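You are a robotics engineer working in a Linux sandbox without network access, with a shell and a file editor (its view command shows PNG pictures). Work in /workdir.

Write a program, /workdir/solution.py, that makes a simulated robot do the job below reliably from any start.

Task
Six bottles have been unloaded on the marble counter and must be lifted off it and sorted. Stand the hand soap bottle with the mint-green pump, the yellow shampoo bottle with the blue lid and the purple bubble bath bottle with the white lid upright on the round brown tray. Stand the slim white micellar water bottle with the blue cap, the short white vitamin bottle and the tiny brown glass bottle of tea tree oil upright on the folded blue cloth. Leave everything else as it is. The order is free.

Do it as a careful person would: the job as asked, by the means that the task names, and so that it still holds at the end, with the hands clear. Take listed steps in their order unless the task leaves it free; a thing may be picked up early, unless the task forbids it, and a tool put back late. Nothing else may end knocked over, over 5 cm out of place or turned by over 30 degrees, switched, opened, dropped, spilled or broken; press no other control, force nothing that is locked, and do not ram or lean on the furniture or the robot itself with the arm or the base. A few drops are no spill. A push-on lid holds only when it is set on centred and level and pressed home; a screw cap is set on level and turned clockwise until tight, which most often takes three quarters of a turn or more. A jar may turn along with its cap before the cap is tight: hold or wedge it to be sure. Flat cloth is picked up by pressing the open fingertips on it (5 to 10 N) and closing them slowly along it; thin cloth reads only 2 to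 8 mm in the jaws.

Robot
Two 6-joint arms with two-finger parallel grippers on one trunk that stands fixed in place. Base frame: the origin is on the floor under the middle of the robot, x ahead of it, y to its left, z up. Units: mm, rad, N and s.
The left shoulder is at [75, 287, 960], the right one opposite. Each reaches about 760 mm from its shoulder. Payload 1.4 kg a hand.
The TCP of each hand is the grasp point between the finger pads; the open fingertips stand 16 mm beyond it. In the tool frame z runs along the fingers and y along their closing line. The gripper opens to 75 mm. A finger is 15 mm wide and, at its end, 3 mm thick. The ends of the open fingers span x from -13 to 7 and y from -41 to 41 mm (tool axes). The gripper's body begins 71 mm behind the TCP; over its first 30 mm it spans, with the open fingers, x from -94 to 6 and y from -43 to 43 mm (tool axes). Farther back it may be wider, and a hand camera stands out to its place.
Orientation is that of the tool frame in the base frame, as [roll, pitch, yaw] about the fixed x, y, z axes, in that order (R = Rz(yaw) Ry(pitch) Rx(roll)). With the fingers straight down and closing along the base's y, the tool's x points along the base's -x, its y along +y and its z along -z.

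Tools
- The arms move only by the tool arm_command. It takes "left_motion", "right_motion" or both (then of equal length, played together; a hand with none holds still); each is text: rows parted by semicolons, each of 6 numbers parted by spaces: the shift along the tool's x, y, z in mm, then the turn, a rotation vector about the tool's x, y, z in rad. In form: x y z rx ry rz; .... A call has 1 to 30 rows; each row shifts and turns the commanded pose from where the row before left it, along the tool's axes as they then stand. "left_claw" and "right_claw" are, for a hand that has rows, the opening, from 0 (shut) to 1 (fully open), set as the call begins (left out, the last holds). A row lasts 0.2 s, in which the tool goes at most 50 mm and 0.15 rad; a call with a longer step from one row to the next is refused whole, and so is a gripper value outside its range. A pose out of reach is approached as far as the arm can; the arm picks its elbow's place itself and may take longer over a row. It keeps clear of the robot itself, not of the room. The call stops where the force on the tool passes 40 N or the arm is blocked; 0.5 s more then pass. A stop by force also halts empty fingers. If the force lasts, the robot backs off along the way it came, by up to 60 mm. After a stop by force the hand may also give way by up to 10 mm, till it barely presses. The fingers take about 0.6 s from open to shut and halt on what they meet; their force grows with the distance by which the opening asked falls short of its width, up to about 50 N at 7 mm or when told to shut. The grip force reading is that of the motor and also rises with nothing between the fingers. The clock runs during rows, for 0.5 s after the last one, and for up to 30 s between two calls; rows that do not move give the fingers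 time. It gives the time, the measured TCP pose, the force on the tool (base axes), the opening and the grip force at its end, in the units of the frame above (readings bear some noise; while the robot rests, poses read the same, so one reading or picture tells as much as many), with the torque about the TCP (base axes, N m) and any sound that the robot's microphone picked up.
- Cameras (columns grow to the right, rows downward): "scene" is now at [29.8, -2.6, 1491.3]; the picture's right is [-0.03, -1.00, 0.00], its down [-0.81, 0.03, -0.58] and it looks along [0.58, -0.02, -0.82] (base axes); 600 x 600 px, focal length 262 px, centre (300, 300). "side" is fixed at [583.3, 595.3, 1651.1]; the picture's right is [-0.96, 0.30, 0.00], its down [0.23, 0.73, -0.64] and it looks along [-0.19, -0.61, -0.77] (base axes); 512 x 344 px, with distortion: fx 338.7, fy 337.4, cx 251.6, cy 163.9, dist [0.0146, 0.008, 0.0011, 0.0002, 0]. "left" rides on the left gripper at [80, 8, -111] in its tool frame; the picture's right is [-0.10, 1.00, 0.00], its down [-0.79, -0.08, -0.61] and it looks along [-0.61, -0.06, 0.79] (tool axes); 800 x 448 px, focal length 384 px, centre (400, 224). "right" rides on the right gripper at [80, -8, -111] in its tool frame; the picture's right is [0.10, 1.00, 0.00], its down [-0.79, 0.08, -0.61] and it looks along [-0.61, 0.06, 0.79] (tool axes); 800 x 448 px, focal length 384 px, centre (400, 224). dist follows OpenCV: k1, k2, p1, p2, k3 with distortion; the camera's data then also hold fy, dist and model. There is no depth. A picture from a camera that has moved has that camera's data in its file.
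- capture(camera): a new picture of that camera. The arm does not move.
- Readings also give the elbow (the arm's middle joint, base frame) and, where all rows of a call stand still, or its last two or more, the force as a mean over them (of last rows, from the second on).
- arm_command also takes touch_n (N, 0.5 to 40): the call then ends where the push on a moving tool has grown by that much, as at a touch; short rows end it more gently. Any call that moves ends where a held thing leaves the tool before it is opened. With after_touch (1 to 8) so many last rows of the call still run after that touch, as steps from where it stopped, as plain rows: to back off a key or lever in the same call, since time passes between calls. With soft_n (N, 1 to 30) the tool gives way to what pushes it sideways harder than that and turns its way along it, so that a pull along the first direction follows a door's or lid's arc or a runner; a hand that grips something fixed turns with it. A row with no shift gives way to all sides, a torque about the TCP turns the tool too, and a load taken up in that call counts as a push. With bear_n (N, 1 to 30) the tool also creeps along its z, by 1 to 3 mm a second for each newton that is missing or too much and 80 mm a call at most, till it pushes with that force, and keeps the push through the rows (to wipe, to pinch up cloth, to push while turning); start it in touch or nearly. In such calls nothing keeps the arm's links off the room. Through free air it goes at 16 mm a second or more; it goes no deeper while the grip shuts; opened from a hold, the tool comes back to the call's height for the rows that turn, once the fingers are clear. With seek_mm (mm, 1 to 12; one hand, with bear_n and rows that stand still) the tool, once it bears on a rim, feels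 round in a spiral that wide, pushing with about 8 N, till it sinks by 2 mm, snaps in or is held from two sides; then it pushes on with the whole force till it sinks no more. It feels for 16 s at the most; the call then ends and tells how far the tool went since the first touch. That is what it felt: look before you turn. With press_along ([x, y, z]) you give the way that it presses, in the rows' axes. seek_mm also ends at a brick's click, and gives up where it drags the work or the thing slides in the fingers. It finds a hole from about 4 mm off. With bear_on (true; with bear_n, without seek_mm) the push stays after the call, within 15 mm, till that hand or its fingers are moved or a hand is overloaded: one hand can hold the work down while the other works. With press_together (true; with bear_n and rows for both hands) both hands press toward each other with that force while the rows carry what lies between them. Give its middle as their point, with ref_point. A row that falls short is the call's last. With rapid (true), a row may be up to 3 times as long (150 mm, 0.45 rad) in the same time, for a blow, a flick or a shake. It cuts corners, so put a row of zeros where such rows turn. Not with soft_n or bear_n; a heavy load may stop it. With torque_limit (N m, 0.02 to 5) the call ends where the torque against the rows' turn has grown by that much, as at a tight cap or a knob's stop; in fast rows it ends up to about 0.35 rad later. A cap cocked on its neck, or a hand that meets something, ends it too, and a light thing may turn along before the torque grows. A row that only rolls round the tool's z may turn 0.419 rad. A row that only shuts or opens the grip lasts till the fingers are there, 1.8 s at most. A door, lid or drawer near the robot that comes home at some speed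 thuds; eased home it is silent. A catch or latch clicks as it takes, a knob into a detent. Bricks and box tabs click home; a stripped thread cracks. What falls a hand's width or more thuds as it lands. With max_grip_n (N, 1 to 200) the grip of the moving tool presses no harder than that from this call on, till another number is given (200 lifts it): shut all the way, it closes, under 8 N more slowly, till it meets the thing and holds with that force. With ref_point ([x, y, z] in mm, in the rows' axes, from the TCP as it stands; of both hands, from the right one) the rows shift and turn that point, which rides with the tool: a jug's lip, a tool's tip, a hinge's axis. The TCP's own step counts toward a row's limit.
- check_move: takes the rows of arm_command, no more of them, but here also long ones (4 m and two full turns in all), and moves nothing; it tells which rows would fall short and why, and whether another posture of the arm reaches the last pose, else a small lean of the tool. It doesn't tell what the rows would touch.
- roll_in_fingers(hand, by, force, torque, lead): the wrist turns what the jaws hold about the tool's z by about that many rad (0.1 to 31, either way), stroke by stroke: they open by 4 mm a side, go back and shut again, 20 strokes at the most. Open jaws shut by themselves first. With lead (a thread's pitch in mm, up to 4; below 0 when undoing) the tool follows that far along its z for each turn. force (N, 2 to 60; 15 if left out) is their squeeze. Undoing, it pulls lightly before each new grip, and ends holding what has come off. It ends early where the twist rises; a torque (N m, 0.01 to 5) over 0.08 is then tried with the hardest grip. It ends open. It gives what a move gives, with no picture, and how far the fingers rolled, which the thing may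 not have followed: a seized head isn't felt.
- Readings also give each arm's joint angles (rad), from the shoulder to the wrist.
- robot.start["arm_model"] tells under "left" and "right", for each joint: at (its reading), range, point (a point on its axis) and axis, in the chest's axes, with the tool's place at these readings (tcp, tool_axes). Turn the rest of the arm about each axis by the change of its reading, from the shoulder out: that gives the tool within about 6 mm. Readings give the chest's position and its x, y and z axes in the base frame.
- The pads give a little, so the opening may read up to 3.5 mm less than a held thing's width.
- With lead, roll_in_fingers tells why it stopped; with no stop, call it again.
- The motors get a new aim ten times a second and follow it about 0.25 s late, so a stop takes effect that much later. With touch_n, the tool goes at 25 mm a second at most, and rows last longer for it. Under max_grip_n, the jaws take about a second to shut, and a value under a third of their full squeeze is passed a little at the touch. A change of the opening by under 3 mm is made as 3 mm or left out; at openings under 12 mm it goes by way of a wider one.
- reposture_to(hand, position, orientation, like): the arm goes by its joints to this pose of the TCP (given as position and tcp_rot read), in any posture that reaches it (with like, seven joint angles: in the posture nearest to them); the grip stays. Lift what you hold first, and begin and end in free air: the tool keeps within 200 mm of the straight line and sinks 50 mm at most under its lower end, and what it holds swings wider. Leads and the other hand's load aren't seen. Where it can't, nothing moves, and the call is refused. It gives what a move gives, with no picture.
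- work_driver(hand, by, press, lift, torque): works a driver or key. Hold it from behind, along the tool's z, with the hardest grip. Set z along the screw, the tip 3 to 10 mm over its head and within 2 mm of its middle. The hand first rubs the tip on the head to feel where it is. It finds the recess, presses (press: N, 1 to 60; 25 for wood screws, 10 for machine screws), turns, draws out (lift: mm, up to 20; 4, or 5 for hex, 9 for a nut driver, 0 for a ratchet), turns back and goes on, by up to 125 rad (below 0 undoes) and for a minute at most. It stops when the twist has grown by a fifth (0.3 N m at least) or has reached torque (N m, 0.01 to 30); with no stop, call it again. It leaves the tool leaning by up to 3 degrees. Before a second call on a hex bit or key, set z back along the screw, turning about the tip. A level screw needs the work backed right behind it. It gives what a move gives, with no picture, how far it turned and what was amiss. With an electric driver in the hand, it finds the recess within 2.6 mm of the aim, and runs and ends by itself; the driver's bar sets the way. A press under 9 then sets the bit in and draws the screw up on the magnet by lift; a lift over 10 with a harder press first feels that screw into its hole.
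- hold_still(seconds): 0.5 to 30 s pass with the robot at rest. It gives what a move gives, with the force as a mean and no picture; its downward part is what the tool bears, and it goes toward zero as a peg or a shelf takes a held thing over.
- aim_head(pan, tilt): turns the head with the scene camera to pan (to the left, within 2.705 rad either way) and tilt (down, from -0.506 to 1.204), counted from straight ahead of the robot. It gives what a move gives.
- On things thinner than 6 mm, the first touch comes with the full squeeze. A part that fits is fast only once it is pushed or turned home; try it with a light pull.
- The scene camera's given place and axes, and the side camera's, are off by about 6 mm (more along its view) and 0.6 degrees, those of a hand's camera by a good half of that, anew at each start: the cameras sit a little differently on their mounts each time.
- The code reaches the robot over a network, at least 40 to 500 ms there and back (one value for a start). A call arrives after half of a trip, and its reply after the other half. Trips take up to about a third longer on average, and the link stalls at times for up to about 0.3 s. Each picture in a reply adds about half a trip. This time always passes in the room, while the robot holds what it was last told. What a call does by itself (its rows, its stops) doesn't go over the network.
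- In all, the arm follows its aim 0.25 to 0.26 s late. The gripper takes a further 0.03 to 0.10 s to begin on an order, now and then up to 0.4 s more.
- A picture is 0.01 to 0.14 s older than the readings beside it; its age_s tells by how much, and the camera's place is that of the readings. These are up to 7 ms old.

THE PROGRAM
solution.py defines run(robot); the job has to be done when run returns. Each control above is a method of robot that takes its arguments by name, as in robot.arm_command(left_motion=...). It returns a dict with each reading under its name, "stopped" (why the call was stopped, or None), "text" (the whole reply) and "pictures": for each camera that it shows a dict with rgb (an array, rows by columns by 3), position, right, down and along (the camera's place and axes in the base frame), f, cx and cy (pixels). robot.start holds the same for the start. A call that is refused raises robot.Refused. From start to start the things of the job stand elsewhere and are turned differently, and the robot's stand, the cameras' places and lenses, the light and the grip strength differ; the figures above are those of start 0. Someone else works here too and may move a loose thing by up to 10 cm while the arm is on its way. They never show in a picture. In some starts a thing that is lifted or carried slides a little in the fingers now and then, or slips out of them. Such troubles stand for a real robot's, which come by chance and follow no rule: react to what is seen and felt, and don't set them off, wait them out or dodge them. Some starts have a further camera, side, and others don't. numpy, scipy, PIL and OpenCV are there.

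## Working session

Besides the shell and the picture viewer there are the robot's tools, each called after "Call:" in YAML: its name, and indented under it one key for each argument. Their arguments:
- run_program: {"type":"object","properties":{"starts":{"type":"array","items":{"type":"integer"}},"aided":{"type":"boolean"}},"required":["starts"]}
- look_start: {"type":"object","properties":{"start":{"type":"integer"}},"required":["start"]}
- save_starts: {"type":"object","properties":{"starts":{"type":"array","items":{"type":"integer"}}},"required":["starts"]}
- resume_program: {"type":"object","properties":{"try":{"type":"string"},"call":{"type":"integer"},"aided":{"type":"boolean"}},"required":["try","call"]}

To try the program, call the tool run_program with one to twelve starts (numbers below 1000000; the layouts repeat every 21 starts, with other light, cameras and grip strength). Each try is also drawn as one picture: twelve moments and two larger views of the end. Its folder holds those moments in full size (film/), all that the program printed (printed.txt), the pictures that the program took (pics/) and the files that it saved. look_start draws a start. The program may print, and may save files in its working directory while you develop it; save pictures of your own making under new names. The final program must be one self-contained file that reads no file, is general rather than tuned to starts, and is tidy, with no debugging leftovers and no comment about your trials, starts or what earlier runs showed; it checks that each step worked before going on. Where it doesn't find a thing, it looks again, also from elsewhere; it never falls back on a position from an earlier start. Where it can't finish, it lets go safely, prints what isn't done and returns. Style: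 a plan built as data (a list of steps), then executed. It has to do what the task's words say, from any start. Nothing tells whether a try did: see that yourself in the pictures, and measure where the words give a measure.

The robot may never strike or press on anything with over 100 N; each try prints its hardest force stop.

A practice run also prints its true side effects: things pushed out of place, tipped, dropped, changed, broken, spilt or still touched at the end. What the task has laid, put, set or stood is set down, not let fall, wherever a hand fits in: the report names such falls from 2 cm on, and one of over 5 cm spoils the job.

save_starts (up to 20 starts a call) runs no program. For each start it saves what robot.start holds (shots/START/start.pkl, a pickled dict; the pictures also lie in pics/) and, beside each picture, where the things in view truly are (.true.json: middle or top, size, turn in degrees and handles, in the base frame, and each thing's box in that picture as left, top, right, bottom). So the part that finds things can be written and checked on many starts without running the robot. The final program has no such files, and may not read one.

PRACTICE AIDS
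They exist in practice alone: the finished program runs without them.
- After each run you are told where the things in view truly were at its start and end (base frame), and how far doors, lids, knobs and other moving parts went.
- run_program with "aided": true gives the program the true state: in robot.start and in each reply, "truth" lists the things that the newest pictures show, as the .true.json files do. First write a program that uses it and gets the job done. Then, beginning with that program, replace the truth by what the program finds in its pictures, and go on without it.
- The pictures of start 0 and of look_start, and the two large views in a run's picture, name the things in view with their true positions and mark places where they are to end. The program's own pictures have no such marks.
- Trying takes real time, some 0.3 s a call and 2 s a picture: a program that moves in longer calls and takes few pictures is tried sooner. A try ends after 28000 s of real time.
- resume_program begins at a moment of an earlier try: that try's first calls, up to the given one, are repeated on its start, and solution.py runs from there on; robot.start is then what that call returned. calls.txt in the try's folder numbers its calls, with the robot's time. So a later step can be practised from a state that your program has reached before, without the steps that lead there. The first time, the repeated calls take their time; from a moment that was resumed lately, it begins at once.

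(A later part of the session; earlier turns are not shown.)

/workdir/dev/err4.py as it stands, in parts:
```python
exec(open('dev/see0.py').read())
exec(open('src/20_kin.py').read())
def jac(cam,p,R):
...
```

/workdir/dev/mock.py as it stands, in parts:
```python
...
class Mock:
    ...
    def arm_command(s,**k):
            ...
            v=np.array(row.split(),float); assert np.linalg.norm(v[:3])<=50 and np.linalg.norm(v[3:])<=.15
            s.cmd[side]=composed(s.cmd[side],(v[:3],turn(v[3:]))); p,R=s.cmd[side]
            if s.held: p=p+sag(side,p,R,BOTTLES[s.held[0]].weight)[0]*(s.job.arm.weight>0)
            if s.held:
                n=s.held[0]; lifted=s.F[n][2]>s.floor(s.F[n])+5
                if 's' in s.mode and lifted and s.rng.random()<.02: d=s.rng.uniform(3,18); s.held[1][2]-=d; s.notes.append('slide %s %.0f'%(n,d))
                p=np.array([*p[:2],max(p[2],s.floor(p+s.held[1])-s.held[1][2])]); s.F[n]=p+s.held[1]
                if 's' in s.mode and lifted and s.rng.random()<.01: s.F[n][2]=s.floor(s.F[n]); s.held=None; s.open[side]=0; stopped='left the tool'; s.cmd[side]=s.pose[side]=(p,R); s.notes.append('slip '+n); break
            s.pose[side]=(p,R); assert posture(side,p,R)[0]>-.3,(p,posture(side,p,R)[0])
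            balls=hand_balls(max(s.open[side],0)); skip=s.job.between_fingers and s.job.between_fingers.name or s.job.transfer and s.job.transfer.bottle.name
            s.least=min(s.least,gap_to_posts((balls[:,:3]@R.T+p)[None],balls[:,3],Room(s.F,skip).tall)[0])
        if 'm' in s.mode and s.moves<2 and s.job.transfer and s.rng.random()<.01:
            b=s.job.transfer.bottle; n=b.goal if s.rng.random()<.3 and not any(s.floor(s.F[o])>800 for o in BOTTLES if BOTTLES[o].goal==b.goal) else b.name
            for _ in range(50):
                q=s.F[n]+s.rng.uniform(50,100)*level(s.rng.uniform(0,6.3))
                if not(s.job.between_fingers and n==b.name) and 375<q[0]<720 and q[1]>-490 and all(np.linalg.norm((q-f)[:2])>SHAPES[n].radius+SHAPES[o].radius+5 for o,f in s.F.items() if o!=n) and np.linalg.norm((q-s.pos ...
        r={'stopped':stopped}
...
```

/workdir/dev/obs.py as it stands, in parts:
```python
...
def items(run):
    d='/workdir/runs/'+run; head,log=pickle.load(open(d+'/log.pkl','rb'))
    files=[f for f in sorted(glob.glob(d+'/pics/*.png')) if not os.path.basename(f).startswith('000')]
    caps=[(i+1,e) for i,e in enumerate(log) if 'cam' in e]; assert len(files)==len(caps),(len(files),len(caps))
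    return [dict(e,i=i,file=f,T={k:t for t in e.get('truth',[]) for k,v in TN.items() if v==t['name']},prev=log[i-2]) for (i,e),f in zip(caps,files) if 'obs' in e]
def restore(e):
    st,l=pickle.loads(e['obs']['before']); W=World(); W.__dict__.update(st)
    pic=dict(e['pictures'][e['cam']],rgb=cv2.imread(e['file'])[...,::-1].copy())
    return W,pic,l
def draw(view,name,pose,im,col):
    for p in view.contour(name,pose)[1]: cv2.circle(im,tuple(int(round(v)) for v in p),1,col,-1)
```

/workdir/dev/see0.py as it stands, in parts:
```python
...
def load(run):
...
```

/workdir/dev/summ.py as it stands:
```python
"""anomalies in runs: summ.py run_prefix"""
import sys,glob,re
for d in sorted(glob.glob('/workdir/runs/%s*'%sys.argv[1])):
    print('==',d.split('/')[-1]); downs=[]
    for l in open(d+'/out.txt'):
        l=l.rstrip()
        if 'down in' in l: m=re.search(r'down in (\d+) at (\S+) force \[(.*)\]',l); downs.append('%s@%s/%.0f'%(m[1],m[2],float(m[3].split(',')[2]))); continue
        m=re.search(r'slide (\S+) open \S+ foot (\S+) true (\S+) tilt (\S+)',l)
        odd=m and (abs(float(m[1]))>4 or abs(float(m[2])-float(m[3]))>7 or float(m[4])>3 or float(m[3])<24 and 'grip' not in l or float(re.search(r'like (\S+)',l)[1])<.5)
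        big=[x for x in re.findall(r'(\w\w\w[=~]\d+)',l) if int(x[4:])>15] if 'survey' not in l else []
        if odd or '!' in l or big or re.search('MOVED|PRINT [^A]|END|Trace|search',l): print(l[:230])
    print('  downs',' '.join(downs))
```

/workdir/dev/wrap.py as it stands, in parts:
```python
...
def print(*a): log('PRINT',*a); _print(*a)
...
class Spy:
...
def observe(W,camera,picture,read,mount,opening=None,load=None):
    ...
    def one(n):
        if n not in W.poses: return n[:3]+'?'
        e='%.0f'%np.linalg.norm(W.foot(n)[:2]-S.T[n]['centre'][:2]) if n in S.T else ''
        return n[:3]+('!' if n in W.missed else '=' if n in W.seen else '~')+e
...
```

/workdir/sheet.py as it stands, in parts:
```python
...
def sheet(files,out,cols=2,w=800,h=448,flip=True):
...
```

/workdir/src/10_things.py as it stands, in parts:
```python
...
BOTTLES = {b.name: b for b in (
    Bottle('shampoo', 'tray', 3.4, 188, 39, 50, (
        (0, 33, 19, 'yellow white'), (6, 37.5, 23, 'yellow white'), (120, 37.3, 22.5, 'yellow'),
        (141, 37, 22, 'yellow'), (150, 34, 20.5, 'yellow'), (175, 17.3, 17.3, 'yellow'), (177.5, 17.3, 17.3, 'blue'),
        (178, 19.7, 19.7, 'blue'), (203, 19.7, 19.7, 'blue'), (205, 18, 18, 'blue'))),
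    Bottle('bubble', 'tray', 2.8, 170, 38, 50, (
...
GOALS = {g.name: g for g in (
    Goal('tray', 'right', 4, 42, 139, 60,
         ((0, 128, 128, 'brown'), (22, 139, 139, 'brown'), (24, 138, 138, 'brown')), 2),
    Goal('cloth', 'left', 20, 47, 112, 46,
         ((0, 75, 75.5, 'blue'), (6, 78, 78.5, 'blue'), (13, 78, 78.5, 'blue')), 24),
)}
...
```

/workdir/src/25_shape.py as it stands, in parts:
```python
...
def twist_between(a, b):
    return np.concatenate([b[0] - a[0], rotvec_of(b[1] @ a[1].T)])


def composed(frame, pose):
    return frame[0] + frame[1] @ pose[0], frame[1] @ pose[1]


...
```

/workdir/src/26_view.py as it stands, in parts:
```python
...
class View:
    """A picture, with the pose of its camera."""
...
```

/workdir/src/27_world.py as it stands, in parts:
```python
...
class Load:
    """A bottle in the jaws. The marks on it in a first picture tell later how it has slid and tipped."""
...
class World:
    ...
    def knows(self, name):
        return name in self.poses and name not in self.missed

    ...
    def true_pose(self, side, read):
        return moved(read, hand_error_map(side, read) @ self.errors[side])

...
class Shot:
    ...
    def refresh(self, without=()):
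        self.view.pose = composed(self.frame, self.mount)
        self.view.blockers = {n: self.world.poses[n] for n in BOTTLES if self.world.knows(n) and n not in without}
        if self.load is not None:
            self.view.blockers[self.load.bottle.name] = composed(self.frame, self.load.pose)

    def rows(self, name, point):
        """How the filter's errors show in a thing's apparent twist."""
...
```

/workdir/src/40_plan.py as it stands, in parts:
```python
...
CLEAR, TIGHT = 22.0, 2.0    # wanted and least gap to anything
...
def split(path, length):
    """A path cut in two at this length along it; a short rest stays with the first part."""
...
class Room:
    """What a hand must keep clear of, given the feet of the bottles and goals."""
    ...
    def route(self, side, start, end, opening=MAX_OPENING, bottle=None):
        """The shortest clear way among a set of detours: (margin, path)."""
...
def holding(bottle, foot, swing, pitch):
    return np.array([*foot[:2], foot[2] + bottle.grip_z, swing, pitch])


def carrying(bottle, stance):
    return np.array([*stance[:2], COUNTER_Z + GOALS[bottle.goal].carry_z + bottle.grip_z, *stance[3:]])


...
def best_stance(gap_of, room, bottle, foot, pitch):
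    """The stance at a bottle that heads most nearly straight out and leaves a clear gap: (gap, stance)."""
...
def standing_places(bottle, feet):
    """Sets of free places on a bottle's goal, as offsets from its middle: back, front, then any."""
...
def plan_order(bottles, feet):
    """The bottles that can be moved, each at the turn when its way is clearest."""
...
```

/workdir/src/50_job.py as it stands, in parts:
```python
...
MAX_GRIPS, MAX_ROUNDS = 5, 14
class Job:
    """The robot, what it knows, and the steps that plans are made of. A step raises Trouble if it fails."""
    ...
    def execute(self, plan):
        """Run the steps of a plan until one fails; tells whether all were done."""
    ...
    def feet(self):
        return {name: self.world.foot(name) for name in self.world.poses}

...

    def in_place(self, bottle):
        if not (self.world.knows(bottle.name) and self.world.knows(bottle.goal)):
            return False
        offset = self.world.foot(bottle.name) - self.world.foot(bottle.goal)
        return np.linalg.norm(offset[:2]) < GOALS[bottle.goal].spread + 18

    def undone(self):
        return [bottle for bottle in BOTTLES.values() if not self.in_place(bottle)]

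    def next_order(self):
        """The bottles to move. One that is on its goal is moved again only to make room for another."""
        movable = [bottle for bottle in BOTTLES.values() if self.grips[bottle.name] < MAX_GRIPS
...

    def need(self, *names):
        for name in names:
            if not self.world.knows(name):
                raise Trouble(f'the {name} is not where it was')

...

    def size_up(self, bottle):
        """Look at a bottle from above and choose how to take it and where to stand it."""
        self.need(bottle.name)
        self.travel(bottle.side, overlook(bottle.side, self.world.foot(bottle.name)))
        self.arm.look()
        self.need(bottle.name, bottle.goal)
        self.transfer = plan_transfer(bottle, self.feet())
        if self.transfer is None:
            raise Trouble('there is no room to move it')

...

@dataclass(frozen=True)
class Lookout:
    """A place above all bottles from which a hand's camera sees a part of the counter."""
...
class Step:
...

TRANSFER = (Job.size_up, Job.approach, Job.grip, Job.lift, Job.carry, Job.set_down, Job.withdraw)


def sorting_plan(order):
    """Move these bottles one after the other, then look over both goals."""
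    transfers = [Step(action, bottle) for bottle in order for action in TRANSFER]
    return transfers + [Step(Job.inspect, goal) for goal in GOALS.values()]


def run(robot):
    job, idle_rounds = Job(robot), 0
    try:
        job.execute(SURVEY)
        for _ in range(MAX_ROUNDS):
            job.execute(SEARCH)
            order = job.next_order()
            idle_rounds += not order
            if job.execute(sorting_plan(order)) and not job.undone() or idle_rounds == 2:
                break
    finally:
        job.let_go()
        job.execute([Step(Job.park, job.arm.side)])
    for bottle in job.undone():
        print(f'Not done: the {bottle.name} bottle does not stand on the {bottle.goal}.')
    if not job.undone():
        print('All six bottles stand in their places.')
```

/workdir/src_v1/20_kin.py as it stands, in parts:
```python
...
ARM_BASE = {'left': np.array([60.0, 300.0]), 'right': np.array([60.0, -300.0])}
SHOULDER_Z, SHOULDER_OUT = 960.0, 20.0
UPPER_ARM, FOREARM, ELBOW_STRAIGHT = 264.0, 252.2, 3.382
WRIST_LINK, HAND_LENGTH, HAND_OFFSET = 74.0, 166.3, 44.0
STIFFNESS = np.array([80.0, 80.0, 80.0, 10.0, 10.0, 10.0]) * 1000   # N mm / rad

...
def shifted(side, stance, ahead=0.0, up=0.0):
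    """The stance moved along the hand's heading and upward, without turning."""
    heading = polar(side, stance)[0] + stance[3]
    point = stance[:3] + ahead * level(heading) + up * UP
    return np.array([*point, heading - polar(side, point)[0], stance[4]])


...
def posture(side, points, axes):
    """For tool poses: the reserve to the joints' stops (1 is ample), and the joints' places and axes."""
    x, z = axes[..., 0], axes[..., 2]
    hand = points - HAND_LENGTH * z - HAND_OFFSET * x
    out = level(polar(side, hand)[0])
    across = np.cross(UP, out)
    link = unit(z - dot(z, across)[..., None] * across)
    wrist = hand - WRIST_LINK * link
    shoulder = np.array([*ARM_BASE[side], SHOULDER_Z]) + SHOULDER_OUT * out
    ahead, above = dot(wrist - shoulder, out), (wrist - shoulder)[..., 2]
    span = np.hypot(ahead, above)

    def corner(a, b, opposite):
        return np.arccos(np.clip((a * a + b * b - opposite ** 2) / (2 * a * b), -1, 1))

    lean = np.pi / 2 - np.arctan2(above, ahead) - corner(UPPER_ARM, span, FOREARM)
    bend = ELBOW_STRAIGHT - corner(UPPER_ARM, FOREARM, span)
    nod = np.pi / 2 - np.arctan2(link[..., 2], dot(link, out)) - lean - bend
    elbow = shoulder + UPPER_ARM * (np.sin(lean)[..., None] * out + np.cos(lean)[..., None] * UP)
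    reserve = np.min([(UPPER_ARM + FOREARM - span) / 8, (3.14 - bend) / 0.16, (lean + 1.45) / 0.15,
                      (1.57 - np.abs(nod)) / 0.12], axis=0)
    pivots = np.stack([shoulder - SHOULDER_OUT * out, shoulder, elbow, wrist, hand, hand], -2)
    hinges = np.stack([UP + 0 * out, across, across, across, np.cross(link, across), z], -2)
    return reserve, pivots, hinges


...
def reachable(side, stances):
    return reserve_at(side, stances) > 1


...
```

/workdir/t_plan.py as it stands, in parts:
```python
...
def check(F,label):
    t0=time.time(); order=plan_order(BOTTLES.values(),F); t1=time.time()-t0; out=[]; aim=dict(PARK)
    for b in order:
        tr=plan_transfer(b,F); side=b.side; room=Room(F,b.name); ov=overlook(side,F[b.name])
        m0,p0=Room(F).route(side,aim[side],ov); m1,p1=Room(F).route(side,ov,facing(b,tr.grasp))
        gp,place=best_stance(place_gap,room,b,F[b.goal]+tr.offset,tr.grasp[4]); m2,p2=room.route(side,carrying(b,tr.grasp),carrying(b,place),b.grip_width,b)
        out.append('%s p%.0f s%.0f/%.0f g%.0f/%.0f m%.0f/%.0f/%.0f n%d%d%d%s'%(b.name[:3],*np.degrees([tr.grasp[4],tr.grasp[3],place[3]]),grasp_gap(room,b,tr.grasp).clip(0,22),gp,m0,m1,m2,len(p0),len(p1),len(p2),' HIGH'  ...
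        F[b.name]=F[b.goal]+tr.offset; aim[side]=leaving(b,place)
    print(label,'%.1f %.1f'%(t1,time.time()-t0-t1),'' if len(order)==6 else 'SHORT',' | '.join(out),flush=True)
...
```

```bash
cd /workdir; python3 dev/summ.py 011
```

```text
== 011_start21
END 263 calls, time 403.0 sha 58/0 bub 62/0 soa 50/0 mic 40/0 oil 50/0 vit 51/0
  downs 5@3.3/2 6@2.2/-0 9@-1.8/2 6@1.4/2 7@-1.2/2 7@1.0/2
== 011_start22
252 carry (micellar)       0.7s sha~5 bub~3 soa~7 mic? oil=3 vit=4 tra~3 clo=1 tip 0 like 0.40 slide 0.0 open 44.3 foot 48 true 49 tilt 0 dxy [-0.2  1.2]
255 carry (micellar)       0.8s sha=5 bub=1 soa~7 mic? oil=1 vit~4 tra~3 clo=1 tip 2 like 0.48 slide 0.0 open 44.3 foot 49 true 50 tilt 0 dxy [-1.9  1.1]
END 278 calls, time 350.6 sha 62/0 bub 62/0 soa 56/0 mic 38/0 oil 49/0 vit 47/0
  downs 6@2.3/1 8@0.4/1 6@1.4/2 9@-4.1/2 6@0.2/2 8@-1.0/1
== 011_start23
194 grip (oil)             0.9s sha=22 bub~3 soa~4 mic=2 oil=0 vit=3 tra~2 clo~2 m0.95/0.73
198 grip (oil)             0.3s sha~22 bub~3 soa~4 mic=1 oil? vit~3 tra~2 clo~2 tip 0 like 1.00 slide 0.0 open 30.0 foot -0 true 0 tilt 0 dxy [1.6 0.6]
201 lift (oil)             0.5s sha=16 bub~3 soa=4 mic=2 oil? vit~3 tra~2 clo~2 tip 0 like 0.90 slide 0.0 open 30.0 foot 39 true 38 tilt 1 dxy [0.1 0.4]
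END 265 calls, time 347.1 sha 57/0 bub 59/0 soa 53/0 mic 49/0 oil 48/0 vit 43/0
  downs 7@2.0/-2 7@0.9/1 9@-2.7/-0 7@1.0/2 7@1.3/2 7@1.7/4
== 011_start24
227 withdraw (oil)         2.8s sha~3 bub!2 soa~3 mic~0 oil!6 vit!2 tra~3 clo~4
PRINT withdraw (oil) failed: the bottle does not stand in its place
230 search from (right hand) 2.0s sha=1 bub!1 soa=3 mic~0 oil!6 vit!1 tra=4 clo~3
232 search from (right hand) 2.5s sha=1 bub!2 soa=2 mic~0 oil=1 vit!2 tra=5 clo=3 m0.98/0.85
234 search from (right hand) 2.2s sha~1 bub=16 soa=2 mic=2 oil=1 vit!2 tra=5 clo=3 m0.98/0.83
236 search from (right hand) 1.1s sha=2 bub=11 soa=1 mic=2 oil~1 vit!2 tra=5 clo=3
239 search from (left hand) 1.1s sha~2 bub=8 soa=1 mic~2 oil=1 vit=1 tra=5 clo=3 m0.98/0.82
END 289 calls, time 471.9 sha 63/0 bub 63/0 soa 58/0 mic 45/0 oil 40/0 vit 48/0
  downs 6@2.8/1 9@-1.5/-1 9@0.6/-0 9@-2.2/1 5@1.6/1 7@-0.4/3
== 011_start25
PRINT lift (bubble) failed: the right arm was stopped: stopped in row 7 (right hand): the held thing left the tool; the commanded pose is now the measured one
   MOVED 36 bubble [432.0, -257.0, 888.0] [436.0, -262.0, 888.0] 0 at lift (bubble) [288.5, 482.8, 1078.9] [377.2, -266.9, 1033.3]
PRINT lift (bubble) failed: the right arm was stopped: stopped in row 6 (right hand): the held thing left the tool; the commanded pose is now the measured one
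END 321 calls, time 488.6 sha 68/0 bub 65/0 soa 48/0 mic 50/0 oil 40/0 vit 51/0
  downs 8@5.2/2 7@1.6/2 10@-2.7/1 7@1.8/2 7@1.6/1 7@1.0/3
== 011_start26
164 lift (vitamin)         0.5s sha~2 bub~3 soa=1 mic=2 oil=3 vit? tra~3 clo~1 tip 6 like 0.51 slide 37.0 open 41.2 foot 3 true 6 tilt 2 dxy [0.9 1.2]
PRINT lift (vitamin) failed: the bottle has slid in the jaws
   MOVED 172 vitamin [387.0, 182.0, 855.0] [383.0, 185.0, 848.0] 0 at lift (vitamin) [345.8, 209.3, 897.2] [299.8, -325.8, 1074.5]
END 303 calls, time 430.2 sha 58/0 bub 65/0 soa 52/0 mic 50/0 oil 39/0 vit 46/0
  downs 7@5.1/-0 7@3.8/2 8@-1.3/2 3@2.8/0 7@2.3/1 4@1.8/-0 7@1.6/3
== 011_start27
 15 search from (right hand) 0.8s sha=4 bub~2 soa=9 mic~5 oil~2 vit~3 tra=4 clo~4
END 270 calls, time 351.4 sha 67/0 bub 65/0 soa 54/0 mic 42/0 oil 49/0 vit 45/0
  downs 8@2.6/1 7@2.2/1 9@-3.0/0 5@3.3/0 7@0.2/3 7@-0.3/1
== 011_start28
183 grip (micellar)        0.9s sha=5 bub=22 soa~5 mic? oil=1 vit~2 tra~3 clo~0 tip 0 like 1.00 slide 0.0 open 44.1 foot -1 true 0 tilt 0 dxy [-1.   1.9]
END 264 calls, time 349.8 sha 64/0 bub 58/0 soa 51/0 mic 49/0 oil 47/0 vit 42/0
  downs 5@3.7/2 6@1.9/3 9@-3.0/1 6@1.4/2 7@1.0/3 7@1.0/1
== 011_start29
END 303 calls, time 403.7 sha 55/0 bub 65/0 soa 56/0 mic 44/0 oil 43/0 vit 53/0
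  downs 6@1.6/4 5@0.6/0 9@-0.5/3 9@-1.5/-1 9@-0.7/2 6@1.2/1
== 011_start30
199 lift (oil)             0.7s sha=2 bub~4 soa=5 mic~1 oil? vit=1 tra~5 clo~3 tip 1 like 0.92 slide 5.5 open 30.8 foot 31 true 32 tilt 2 dxy [-1.1  1.1]
203 carry (oil)            0.8s sha=2 bub=4 soa=5 mic~1 oil? vit=1 tra~5 clo~3 tip 1 like 0.88 slide 5.5 open 30.8 foot 48 true 49 tilt 0 dxy [0.1 1.3]
206 carry (oil)            0.8s sha=1 bub=4 soa=6 mic~1 oil? vit=2 tra~5 clo=4 tip 1 like 0.89 slide 5.5 open 30.8 foot 49 true 50 tilt 0 dxy [-0.9  0.5]
209 carry (oil)            0.5s sha=2 bub~4 soa~6 mic~1 oil? vit=2 tra~5 clo=5 tip 1 like 0.89 slide 5.5 open 30.8 foot 48 true 49 tilt 0 dxy [0.1 1.6]
END 273 calls, time 349.0 sha 59/0 bub 58/0 soa 58/0 mic 39/0 oil 47/0 vit 46/0
  downs 6@3.5/-1 8@0.7/-2 9@-1.6/1 6@1.5/1 7@-0.4/3 8@-1.1/5
== 011_start31
END 276 calls, time 364.1 sha 63/0 bub 60/0 soa 56/0 mic 47/0 oil 39/0 vit 45/0
  downs 6@2.5/1 7@1.2/1 7@0.2/0 9@-3.0/1 5@2.9/1 7@0.9/3
== 011_start32
END 266 calls, time 394.1 sha 62/0 bub 59/0 soa 54/0 mic 46/0 oil 46/0 vit 47/0
  downs 6@3.3/1 6@1.4/1 9@-1.7/-0 6@3.0/1 7@0.2/3 8@-0.9/2
```

```bash
cd /workdir
sed -n '/size up (oil)/,/search/p' runs/011_start24/out.txt | cut -c1-200; grep -n "" runs/011_start29/out.txt | cut -d: -f2- | cut -c1-28 | tr -s ' ' | awk '{printf "%s; ", $0}'; cat > dev/h1.py <<'E'
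exec(open('/workdir/dev/obs.py').read())
ims=[]
for run,i in (a.split(':') for a in sys.argv[1:]):
  for e in items(run):
    if e['i']==int(i):
        W,pic,l=restore(e); o=e['obs']; load=l and Load(BOTTLES[l[0]],l[1]); before=dict(W.poses); im=cv2.imread(e['file'])
        f=W.true_pose(e['cam'],o['read']); v=View(pic,composed(f,o['mount']))
        for n in before: draw(v,n,before[n],im,(255,255,0))
        shot=W.observe(e['cam'],pic,o['read'],o['mount'],o['opening'],load); shot.refresh()
        for n in W.seen: draw(shot.view,n,W.poses[n],im,(0,0,255))
        print(i,{n:'%.2f %.2f %.2f'%(s.edge,s.colour,s.share) for n,s in W.seen.items()},W.missed)
        ims.append(im)
sheet(ims,'/workdir/v/a.png')
E
export OMP_NUM_THREADS=1; python3 dev/h1.py 011_start24:227 011_start24:234 011_start23:194 011_start28:183
```

```text
189 size up (oil)          0.7s sha=3 bub=2 soa=1 mic~1 oil=1 vit~1 tra=4 clo=3 m0.85/0.92
191 approach (oil)         0.7s sha=2 bub=2 soa=1 mic~0 oil=1 vit=1 tra~4 clo=3 m0.89/0.78
193 approach (oil)         0.6s sha=3 bub=1 soa=1 mic~0 oil=1 vit=1 tra~4 clo~3 m0.88/0.75
195 approach (oil)         0.6s sha=3 bub=1 soa=1 mic~0 oil=1 vit=2 tra~4 clo~2 m0.96/0.77
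198 grip (oil)             0.6s sha=3 bub=1 soa=1 mic~0 oil=1 vit=2 tra~4 clo~2 m0.96/0.79
203 grip (oil)             0.2s sha~3 bub~1 soa~1 mic~0 oil? vit=3 tra~4 clo~2 tip 0 like 1.00 slide 0.0 open 30.8 foot -0 true 0 tilt 0 dxy [0.8 0.3]
206 lift (oil)             0.5s sha~3 bub~0 soa=1 mic~0 oil? vit=2 tra~4 clo~2 tip 0 like 0.93 slide 0.0 open 30.8 foot 42 true 41 tilt 1 dxy [-0.7 -0.2]
209 carry (oil)            0.8s sha=4 bub=1 soa=2 mic~0 oil? vit=2 tra~4 clo~2 tip 0 like 0.91 slide 0.0 open 30.8 foot 49 true 48 tilt 0 dxy [0.3 2. ]
213 carry (oil)            0.5s sha=3 bub=2 soa~3 mic~0 oil? vit=2 tra~3 clo=3 tip 0 like 0.91 slide 0.0 open 30.8 foot 50 true 49 tilt 0 dxy [0.7 1.2]
217 carry (oil)            0.6s sha~3 bub=2 soa~3 mic~0 oil? vit=2 tra~3 clo~3 tip 0 like 0.90 slide 0.0 open 30.8 foot 33 true 30 tilt 2 dxy [3.5 0.9]
    down in 5 at 1.6 force [-4.0, 0.5, 0.6]
227 withdraw (oil)         2.8s sha~3 bub!2 soa~3 mic~0 oil!6 vit!2 tra~3 clo~4
PRINT withdraw (oil) failed: the bottle does not stand in its place
230 search from (right hand) 2.0s sha=1 bub!1 soa=3 mic~0 oil!6 vit!1 tra=4 clo~3
 2 survey from (left hand) ;  4 survey from (left hand) ;  6 survey from (left hand) ;  9 survey from (right hand);  11 survey from (right hand);  13 survey from (right hand);  16 size up (micellar) 0;  18 approach (micellar) 0;  20 approach (micellar) 0;  22 approach (micellar) 0;  28 grip (micellar) 0;  34 grip (micellar) 0;  37 lift (micellar) 0;  39 carry (micellar) 0;  42 carry (micellar) 0;  46 carry (micellar) 0;  50 carry (micellar) 0;  down in 6 at 1.6 force [;  61 withdraw (micellar) 0;  64 size up (shampoo) 0;  66 approach (shampoo) 0;  68 approach (shampoo) 0;  70 approach (shampoo) 0;  76 grip (shampoo) 0;  83 grip (shampoo) 0;  86 lift (shampoo) 0;  89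 carry (shampoo) 0;  92 carry (shampoo) 0;  96 carry (shampoo) 0; 100 carry (shampoo) 0;  down in 5 at 0.6 force [; 110 withdraw (shampoo) 0; 112 size up (bubble) 0; 114 approach (bubble) 0; 116 approach (bubble) 0; 118 approach (bubble) 0; 122 grip (bubble) 0; 129 grip (bubble) 0; 132 lift (bubble) 0; 135 carry (bubble) 0; 137 carry (bubble) 0; 140 carry (bubble) 0; 144 carry (bubble) 0;  down in 9 at -0.5 force ; 158 withdraw (bubble) 0; 160 size up (soap) 0; 162 approach (soap) 0; 164 approach (soap) 0; 166 approach (soap) 0; 169 grip (soap) 0; 173 grip (soap) 0; 176 lift (soap) 0; 178 carry (soap) 0; 181 carry (soap) 0; 184 carry (soap) 0;  down in 9 at -1.5 force ; 198 withdraw (soap) 0; 201 size up (oil) 0; 203 approach (oil) 0; 205 approach (oil) 0; 207 approach (oil) 0; 209 approach (oil) 0; 212 grip (oil) 0; 216 grip (oil) 0; 219 lift (oil) 0; 222 carry (oil) 0; 225 carry (oil) 0; 228 carry (oil) 0; 232 carry (oil) 0; 236 carry (oil) 0; 240 carry (oil) 0; 244 carry (oil) 0;  down in 9 at -0.7 force ; 258 withdraw (oil) 0; 260 size up (vitamin) 0; 262 approach (vitamin) 0; 264 approach (vitamin) 0; 266 approach (vitamin) 0; 272 grip (vitamin) 0; 275 grip (vitamin) 0; 278 lift (vitamin) 0; 281 carry (vitamin) 0; 285 carry (vitamin) 0;  down in 6 at 1.2 force [; 296 withdraw (vitamin) 0; 299 inspect (tray) 0; 302 inspect (cloth) 0; PRINT All six bottles stand ; END 303 calls, time 403.7 sh; 227 {} {'vitamin', 'oil', 'bubble'}
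234 {'soap': '0.90 0.89 0.81', 'micellar': '0.92 0.92 1.00', 'oil': '0.98 0.83 1.00', 'tray': '0.80 0.75 0.82', 'cloth': '0.90 0.83 0.55', 'bubble': '0.93 0.86 0.91'} {'vitamin'}
194 {'micellar': '0.96 0.80 0.37', 'oil': '0.95 0.73 1.00', 'vitamin': '0.76 0.74 0.34', 'shampoo': '0.98 0.84 1.00'} set()
183 {'shampoo': '0.97 0.31 0.44', 'oil': '0.96 0.79 0.53', 'bubble': '0.96 0.89 1.00'} set()
```

View /workdir/v/a.png

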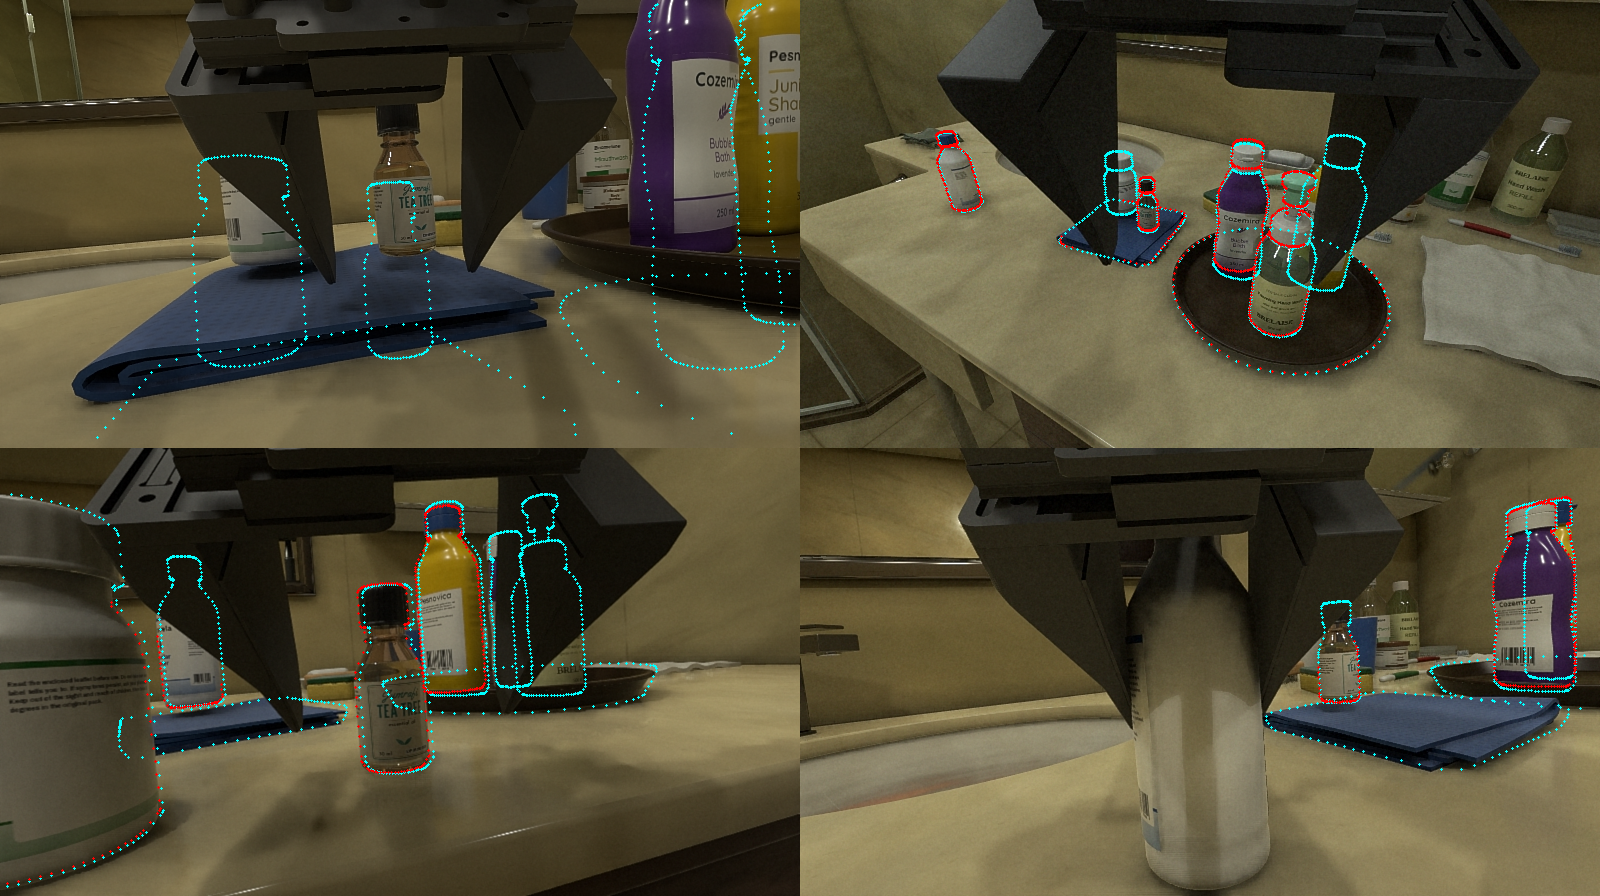

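```bash
cd /workdir && cat > dev/calls.py <<'E'
exec(open('/workdir/dev/obs.py').read())
head,log=pickle.load(open('/workdir/runs/%s/log.pkl'%sys.argv[1],'rb')); np.set_printoptions(precision=2)
for i in range(int(sys.argv[2]),int(sys.argv[3])+1):
    e=log[i-1]
    if 'cam' in e:
        p=e['pictures'][e['cam']]; r=e['obs']['read']; print(i,'PIC',e['cam'],r[0].round(1),'age',p.get('age_s'),'along',np.array(p['along']),e.get('time')); continue
    s=[x for x in ARM_BASE if x+'_motion' in e['args']][0]; rows=np.array([r.split() for r in e['args'][s+'_motion'].split(';')],float)
    P=np.array(e[s+'_position']); R=Rotation.from_euler('xyz',e[s+'_tcp_rot']).as_matrix()
    print(i,e['tag'][:9],'t%.1f'%e['time'],len(rows),rows.sum(0)[:3].round(1),P,'res %.1f'%posture(s,P,R)[0],np.array(e[s+'_joint angles']),'F',np.array(e[s+'_contact_force']),e[s+'_opening'],[l for l in e['text'].split('\n') if not l.startswith(('left','right','chest','time','head'))] or '')
E
python3 dev/calls.py 011_start24 209 229
```

```text
209 PIC left [563.5 115.8 868.8] age 0.081 along [ 0.93 -0.35 -0.07] None
210 carry (oi t329.6 8 [-51.4  29.7  54.1] [643.  127.1 873.5] res 8.5 [0.3  0.83 0.   1.28 0.18 1.66 0.1 ] F [-6.7  2.7 -0.8] 30.8 
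211 carry (oi t330.7 1 [3.2 2.2 3.1] [644.9 129.3 870.2] res 8.2 [0.3  0.84 0.   1.26 0.2  1.66 0.1 ] F [-4.   0.9  0.2] 30.8 
212 carry (oi t331.8 1 [2.1 0.4 0.8] [645.3 129.6 870.3] res 8.2 [0.3  0.84 0.   1.26 0.19 1.66 0.1 ] F [-2.5  0.1  0.4] 30.8 
213 PIC left [644.9 129.8 870.2] age 0.094 along [ 0.97 -0.22 -0.07] None
214 carry (oi t335.2 7 [-49.7  16.8  45.7] [710.1 138.6 867.4] res 0.3 [0.27 1.27 0.   0.45 0.6  1.71 0.13] F [ 0.6  1.1 -0.7] 30.8 
215 carry (oi t336.6 1 [-1.   2.1  1.1] [720.8 137.8 888.6] res 0.5 [0.27 1.24 0.   0.47 0.54 1.71 0.14] F [-4.4  0.5  1.1] 30.8 
216 carry (oi t337.8 1 [15.3  2.4  5.7] [708.8 142.5 854.6] res 0.5 [0.27 1.27 0.   0.48 0.58 1.72 0.14] F [ 6.  -2.1  0.6] 30.8 
217 PIC left [708.8 143.  853.7] age 0.103 along [ 0.99 -0.12 -0.1 ] None
218 set down  t340.1 1 [ 2.8 -0.5  4.3] [710.2 142.6 853.5] res 0.3 [0.26 1.3  0.   0.44 0.6  1.71 0.14] F [ 1.1 -0.7 -0.2] 30.8 
219 set down  t341.2 1 [4.2 0.  3.9] [712.2 142.1 847. ] res 0.2 [0.26 1.33 0.   0.39 0.61 1.71 0.14] F [ 7.1 -2.5 -1.1] 30.8 
220 set down  t342.3 1 [2.2 0.  2.1] [711.4 142.7 843.8] res 0.4 [0.26 1.31 0.   0.45 0.58 1.71 0.14] F [-8.2  1.5 -0.9] 30.8 
221 set down  t343.4 1 [2.2 0.  2.1] [710.9 142.9 844.7] res 0.4 [0.26 1.3  0.   0.47 0.57 1.71 0.14] F [-10.2   2.9  -0.5] 30.8 
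222 set down  t344.5 1 [2.2 0.  2.1] [712.2 142.7 843.6] res 0.3 [0.26 1.31 0.   0.45 0.57 1.71 0.14] F [-4.   0.5  0.6] 30.8 
223 set down  t346.2 4 [-2.3 -2.  -2.7] [714.3 141.4 843.6] res 0.2 [0.26 1.33 0.   0.41 0.58 1.71 0.14] F [ 8.5 -2.2 -0.1] 30.8 
224 set down  t348.0 2 [0. 0. 0.] [710.3 142.4 833.3] res 0.3 [0.26 1.34 0.   0.43 0.58 1.71 0.14] F [-3.7  1.6 -0.9] 37.8 
225 set down  t349.6 2 [0. 0. 0.] [709.9 142.5 833.8] res 0.4 [0.26 1.32 0.   0.45 0.57 1.71 0.14] F [-8.1  1.2 -1.9] 51.9 
226 withdraw  t351.9 7 [ 28.3  -0.5 -50.6] [672.7 142.1 880.9] res 6.8 [0.28 0.9  0.   1.16 0.17 1.72 0.16] F [ 3.1 -0.3  1.2] 51.9 
227 PIC left [660.1 145.4 865. ] age 0.088 along [ 0.99 -0.13 -0.06] None
228 search fr t360.1 19 [ 120.4  361.6 -354.1] [ 297.1  463.7 1069.7] res 1.7 [-0.61 -0.01  0.    1.46  1.36  1.57  0.06] F [-2.1 -2.5 -4. ] 74.9 
229 search fr t362.4 7 [-97.3 -42.   51.6] [ 394.2 -387.8 1083. ] res 3.0 [-0.25  0.06  0.    1.38  1.21  1.59  0.03] F [-4.5  1.9 -4.6] 75.0 
```

```bash
cd /workdir && cat > dev/still.py <<'E'
exec(open('/workdir/dev/obs.py').read())
D=[];RES=[]
for d in sorted(glob.glob('/workdir/runs/01[01]*')):
    head,log=pickle.load(open(d+'/log.pkl','rb')); last=head
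    for i,e in enumerate(log):
        if 'cam' in e:
            s=e['cam']; P=np.array(last[s+'_position']); R=Rotation.from_euler('xyz',last[s+'_tcp_rot']).as_matrix(); t=twist_between((P,R),e['obs']['read'])
            D.append((np.linalg.norm(t[:3]),np.degrees(np.linalg.norm(t[3:])),last[s+'_joint angles'][3],d[-7:],i+1,e['tag']))
        else: last=e
A=np.array([x[:3] for x in D]); np.set_printoptions(precision=2)
print(len(A),np.percentile(A[:,0],[50,90,99,100]),np.percentile(A[:,1],[50,90,99,100]))
for lo,hi in ((0,.55),(.55,.65),(.65,.75),(.75,.9),(.9,1.1),(1.1,3.2)):
    m=(A[:,2]>=lo)&(A[:,2]<hi); print(lo,hi,m.sum(),np.percentile(A[m,0],[50,90,100]) if m.any() else '')
for x in sorted(D,key=lambda x:-x[0])[:14]: print('%.1f %.2f %.2f'%x[:3],*x[3:])
E
python3 dev/still.py
```

```text
1602 [ 0.52  0.92  1.54 20.51] [0.1  0.18 0.27 3.48]
0 0.55 2 [2.66 3.94 4.27]
0.55 0.65 1 [0.69 0.69 0.69]
0.65 0.75 10 [0.67 1.39 1.82]
0.75 0.9 29 [0.54 0.81 1.17]
0.9 1.1 45 [0.55 1.13 1.73]
1.1 3.2 1515 [ 0.52  0.91 20.51]
20.5 3.48 1.16 start24 227 withdraw (oil)
4.3 0.52 0.44 start26 251 carry (vitamin)
2.4 0.28 1.25 start22 131 carry (shampoo)
2.4 0.35 2.26 start10 30 lift (bubble)
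2.3 0.23 2.16 start28 109 carry (soap)
2.0 0.14 2.42 start30 62 approach (bubble)
2.0 0.25 1.24 start10 37 carry (bubble)
1.9 0.14 1.89 start32 220 approach (micellar)
1.8 0.10 0.73 start30 170 carry (vitamin)
1.7 0.22 0.97 start27 88 carry (shampoo)
1.7 0.16 0.91 start10 197 carry (micellar)
1.7 0.17 0.92 start23 48 carry (shampoo)
1.6 0.11 2.23 start15 99 approach (soap)
1.6 0.16 1.35 start26 239 carry (vitamin)
```

```bash
cd /workdir && python3 - <<'E'
p='src/20_kin.py'; s=open(p).read()
s=s.replace('''UPPER_ARM, FOREARM, ELBOW_STRAIGHT = 264.0, 252.2, 3.382
''','''UPPER_ARM, FOREARM, ELBOW_STRAIGHT = 264.0, 252.2, 3.382
STEADY_SPAN = 504.0     # from shoulder to wrist; an arm stretched farther sways
''')
s=s.replace("(UPPER_ARM + FOREARM - span) / 8,","(STEADY_SPAN - span) / 8,")
open(p,'w').write(s)
p='dev/mock.py'; s=open(p).read(); s=s.replace("[0]>-.3,","[0]>-1.3,"); open(p,'w').write(s)
E
export OMP_NUM_THREADS=1 OPENBLAS_NUM_THREADS=1; python3 t_plan.py | sed 's/ n222//g; s/m22\/22\/22//g; s/g22\/22//g; s/s0\/0//g' | tr -s ' '
```

```text
0 2.4 0.5 bub p58 | sha p60 n223 | soa p66 | vit p46 | oil p42 s0/10 g22/16 | mic p48 
1 1.1 0.4 vit p48 n232 | bub p56 | sha p58 n223 | soa p66 | oil p46 s0/10 g22/16 | mic p48 
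2 1.9 0.4 sha p60 | bub p58 n223 | soa p66 | mic p48 | oil p50 s20/30 n322 | vit p46 s-10/0 
3 1.6 0.5 vit p56 | bub p72 | sha p74 n223 | soa p66 | oil p56 g15/16 | mic p48 
4 5.0 0.7 bub p56 | sha p58 n223 | soa p66 | vit p46 s0/20 n233 | mic p48 g22/11 n322 | oil p42 
5 1.6 0.5 sha p64 | bub p62 n223 | soa p66 | vit p46 s-10/0 | oil p42 s0/10 g22/16 | mic p48 
6 2.1 0.5 bub p58 | sha p60 n223 | soa p66 | vit p46 s-10/0 n232 | oil p42 s0/10 g22/16 | mic p48 
7 2.6 0.8 bub p56 | sha p58 n223 | soa p66 | oil p48 | mic p50 s-20/0 n224 | vit p46 s-20/0 n232
8 6.0 1.1 sha p64 | bub p62 n223 | soa p66 | mic p48 g21/22 m22/21/22 n232 | oil p52 s42/42 m22/22/16 n243 | vit p46 n322
9 2.7 0.5 sha p72 | bub p68 n223 | soa p66 | vit p52 | oil p50 s0/10 g22/17 | mic p48 
10 3.2 0.5 SHORT bub p66 | sha p68 n223 | soa p66 | mic p64 s-10/0 | vit p46 n322
11 2.3 0.4 bub p58 | sha p60 | soa p66 | vit p46 | oil p42 s0/10 g22/16 | mic p48 
12 1.6 0.6 sha p60 | bub p58 n223 | soa p66 | vit p46 s-10/0 n232 | oil p42 s0/10 g22/16 | mic p48 
13 2.9 0.7 bub p62 | sha p64 n223 | soa p66 | oil p42 | vit p46 g22/19 n323 | mic p48 
14 3.9 0.5 bub p56 | sha p58 n223 | soa p66 | oil p50 s0/10 n223 | mic p52 s-42/0 g21/22 n322 | vit p46 s-20/0 
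15 2.2 0.6 bub p58 | sha p60 n223 | soa p66 | vit p46 | oil p44 s0/10 g22/16 | mic p48 
16 2.3 0.8 vit p58 | bub p68 | sha p72 n223 | soa p66 | mic p60 s0/10 g22/14 n223 | oil p42 
17 2.1 0.4 sha p60 | bub p58 n223 | soa p66 | vit p46 g21/22 | oil p42 s0/10 g22/16 | mic p48 
18 4.2 0.5 bub p58 | sha p60 n223 | soa p66 | vit p46 | oil p42 s0/10 g22/16 n322 | mic p48 
19 1.7 0.6 sha p60 | bub p58 n223 | soa p66 | vit p46 | oil p42 s0/10 g22/16 | mic p48 
20 2.8 0.6 sha p68 | bub p66 n223 | soa p66 | vit p56 | oil p56 g15/16 | mic p48 
```

```bash
cd /workdir && python3 - <<'E'
p='src/40_plan.py'; s=open(p).read()
a=s.index('@dataclass\nclass Transfer')
s=s[:a]+'''def on_goal(bottle, feet):
    return np.linalg.norm((feet[bottle.name] - feet[bottle.goal])[:2]) < GOALS[bottle.goal].spread + 18


@dataclass
class Transfer:
    """How one bottle gets from where it stands to its place."""
    bottle: Bottle
    grasp: np.ndarray
    offset: np.ndarray      # of its place from the goal's middle
    cost: float             # what its gaps lack, and how awkward it is

    @property
    def name(self):
        return self.bottle.name

    def after(self, feet):
        return {**feet, self.name: feet[self.bottle.goal] + self.offset}


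def plan_transfer(bottle, feet, offset):
    """The transfer to this place that has the widest gaps; None if there is no clear one."""
    side, room, spot, best = bottle.side, Room(feet, bottle.name), feet[bottle.goal] + offset, None
    pitches = [pitch for pitch in np.radians(np.arange(bottle.min_pitch, 83, 2)) if all(
        reachable(side, shifted(side, carrying(bottle, holding(bottle, foot, 0, pitch)), 8, 6))
        for foot in (spot, feet[bottle.name]))]
    for extra, pitch in enumerate(pitches[:13:4]):
        if best and best.cost <= 2 * extra:
            break
        gap_a, grasp = best_stance(grasp_gap, room, bottle, feet[bottle.name], pitch)
        gap_b, place = best_stance(place_gap, room, bottle, spot, pitch)
        cost = CLEAR + 2 * extra + 8 * (abs(grasp[3]) + abs(place[3]))
        if min(gap_a, gap_b) < TIGHT or best and cost - min(gap_a, gap_b) >= best.cost:
            continue
        gap_c, path = room.route(side, carrying(bottle, grasp), carrying(bottle, place), bottle.grip_width, bottle)
        cost += 25 * (max(s[2] for s in path) > path[0][2] + 1) + len(path) / 4 - min(gap_a, gap_b, gap_c)
        if gap_c >= TIGHT and (best is None or cost < best.cost):
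            best = Transfer(bottle, grasp, offset, cost)
    return best


def transfer_options(bottle, feet):
    """The best transfers to the first set of places that has any."""
    room = Room(feet, bottle.name)
    if any(best_stance(grasp_gap, room, bottle, feet[bottle.name], pitch)[0] >= TIGHT
           for pitch in np.radians(np.arange(bottle.min_pitch, 83, 4))):
        for rank, offsets in enumerate(filter(None, standing_places(bottle, feet))):
            if found := list(filter(None, (plan_transfer(bottle, feet, offset) for offset in offsets))):
                for transfer in found:
                    transfer.cost += 15 * rank + 40 * on_goal(bottle, feet)
                return sorted(found, key=lambda transfer: transfer.cost)[:2]
    return []


def fill_goal(bottles, feet, bound=np.inf):
    """The cheapest transfers for the bottles of one goal, by branch and bound: (cost, transfers).

    A bottle that is on the goal already is moved only to make room for another.
    """
    best = 1000 * sum(not on_goal(bottle, feet) for bottle in bottles), []
    options = [transfer for bottle in bottles if best[0] for transfer in transfer_options(bottle, feet)]
    for transfer in sorted(options, key=lambda option: option.cost):
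        left = min(bound, best[0]) - transfer.cost
        if left > 2:
            cost, rest = fill_goal([b for b in bottles if b is not transfer.bottle], transfer.after(feet), left)
            if cost < left:
                best = transfer.cost + cost, [transfer, *rest]
    return best


def plan_transfers(bottles, feet):
    """Transfers for as many of these bottles as can be moved, one goal after the other."""
    plans = []
    for goals in itertools.permutations(GOALS):
        total, transfers, later = 0, [], feet
        for goal in goals:
            cost, part = fill_goal([bottle for bottle in bottles if bottle.goal == goal], later)
            total, transfers = total + cost, transfers + part
            for transfer in part:
                later = transfer.after(later)
        plans.append((total, transfers))
    return min(plans, key=lambda plan: plan[0])[1]


'''
open(p,'w').write(s)

p='src/50_job.py'; s=open(p).read()
a=s.index('    def in_place'); b=s.index('    def need(')
s=s[:a]+'''    def in_place(self, bottle):
        return self.world.knows(bottle.name) and self.world.knows(bottle.goal) and on_goal(bottle, self.feet())

    def undone(self):
        return [bottle for bottle in BOTTLES.values() if not self.in_place(bottle)]

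    def movable(self):
        return [bottle for bottle in BOTTLES.values() if self.grips[bottle.name] < MAX_GRIPS
                and self.world.knows(bottle.name) and self.world.knows(bottle.goal)]

'''+s[b:]
s=s.replace('''    def size_up(self, bottle):
        """Look at a bottle from above and choose how to take it and where to stand it."""
        self.need(bottle.name)
''','''    def size_up(self, transfer):
        """Look at a bottle from above and settle how to take it."""
        bottle = transfer.bottle
        self.need(bottle.name)
''')
s=s.replace("plan_transfer(bottle, self.feet())","plan_transfer(bottle, self.feet(), transfer.offset)")
s=s.replace("TRANSFER = (Job.size_up, Job.approach,","HANDLING = (Job.approach,")
a=s.index('def sorting_plan'); b=s.index('def run(')
s=s[:a]+'''def sorting_plan(transfers):
    """Make these transfers one after the other, then look over both goals."""
    steps = []
    for transfer in transfers:
        steps += [Step(Job.size_up, transfer), *(Step(action, transfer.bottle) for action in HANDLING)]
    return steps + [Step(Job.inspect, goal) for goal in GOALS.values()]


'''+s[b:]
s=s.replace('''            order = job.next_order()
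            idle_rounds += not order
            if job.execute(sorting_plan(order))''','''            transfers = plan_transfers(job.movable(), job.feet())
            idle_rounds += not transfers
            if job.execute(sorting_plan(transfers))''')
open(p,'w').write(s)

p='t_plan.py'; s=open(p).read()
s=s.replace("order=plan_order(BOTTLES.values(),F)","order=plan_transfers(list(BOTTLES.values()),F)").replace("    for b in order:\n        tr=plan_transfer(b,F);","    for tr in order:\n        b=tr.bottle;")
open(p,'w').write(s)
E
export OMP_NUM_THREADS=1 OPENBLAS_NUM_THREADS=1; python3 t_plan.py | sed 's/ n222//g; s/m22\/22\/22//g; s/g22\/22//g; s/s0\/0//g' | tr -s ' '
```

```text
0 2.5 0.1 bub p56 | sha p58 n223 | soa p66 | vit p46 | oil p42 s0/10 g22/16 | mic p48 
1 2.2 0.2 bub p54 | sha p56 n223 | soa p66 | oil p46 | mic p48 s0/-20 n322 | vit p46 n232
2 2.7 0.2 sha p58 | bub p56 n223 | soa p66 | oil p42 s20/20 | mic p48 n322 | vit p46 s-10/0 
3 2.8 0.2 bub p72 | sha p74 n223 | soa p66 | vit p56 | oil p54 g22/15 | mic p48 
4 4.6 0.2 bub p54 | sha p56 n223 | soa p66 | mic p48 s-20/0 | oil p52 s10/30 n223 | vit p46 n332
5 2.6 0.1 sha p62 | bub p60 n223 | soa p66 | vit p46 s-10/0 | oil p42 s0/10 g22/16 | mic p48 
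6 2.3 0.2 bub p56 | sha p58 n223 | soa p66 | oil p42 s0/-10 n223 | mic p48 s0/20 n223 | vit p46 s-10/0 n232
7 2.7 0.2 bub p54 | sha p56 n223 | soa p66 | oil p48 | mic p50 s-20/0 n224 | vit p46 s-20/0 n232
8 3.9 0.3 sha p62 | bub p60 n223 | soa p66 | mic p48 g21/22 m22/21/22 n232 | oil p52 s42/42 m22/22/16 n243 | vit p46 n322
9 2.1 0.1 sha p70 | bub p68 n223 | soa p66 | oil p50 s0/10 | mic p52 s0/-20 n322 | vit p46 
10 2.9 0.2 bub p66 | sha p68 n223 | soa p66 | mic p64 s-10/0 | vit p62 s0/10 g11/11 n322 | oil p44 
11 2.8 0.1 bub p56 | sha p58 | soa p66 | oil p42 | vit p46 g22/19 n223 | mic p48 
12 2.6 0.1 sha p58 | bub p56 n223 | soa p66 | oil p42 s0/10 | mic p48 s0/-20 | vit p46 s-10/0 n232
13 2.4 0.2 bub p60 | sha p62 n223 | soa p66 | oil p42 | vit p46 g22/19 n323 | mic p48 
14 4.6 0.2 bub p54 | sha p56 n223 | soa p66 | oil p50 s0/10 n223 | mic p52 s-42/0 g21/22 n322 | vit p46 s-20/0 
15 2.5 0.1 bub p56 | sha p58 n223 | soa p66 | vit p46 | oil p42 s0/10 g22/16 | mic p48 
16 2.2 0.1 bub p68 | sha p70 n223 | soa p66 | vit p58 | oil p56 g15/16 | mic p48 
17 2.4 0.1 sha p58 | bub p56 n223 | soa p66 | vit p46 g21/22 | oil p42 s0/10 g22/16 | mic p48 
18 7.5 0.2 bub p56 | sha p58 n223 | soa p66 | vit p46 | oil p42 s0/10 g22/16 n322 | mic p48 
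19 3.1 0.1 sha p58 | bub p56 n223 | soa p66 | oil p42 | vit p46 g22/19 | mic p48 
20 2.3 0.1 sha p68 | bub p66 n223 | soa p66 | vit p56 | oil p56 g15/16 | mic p48 
```

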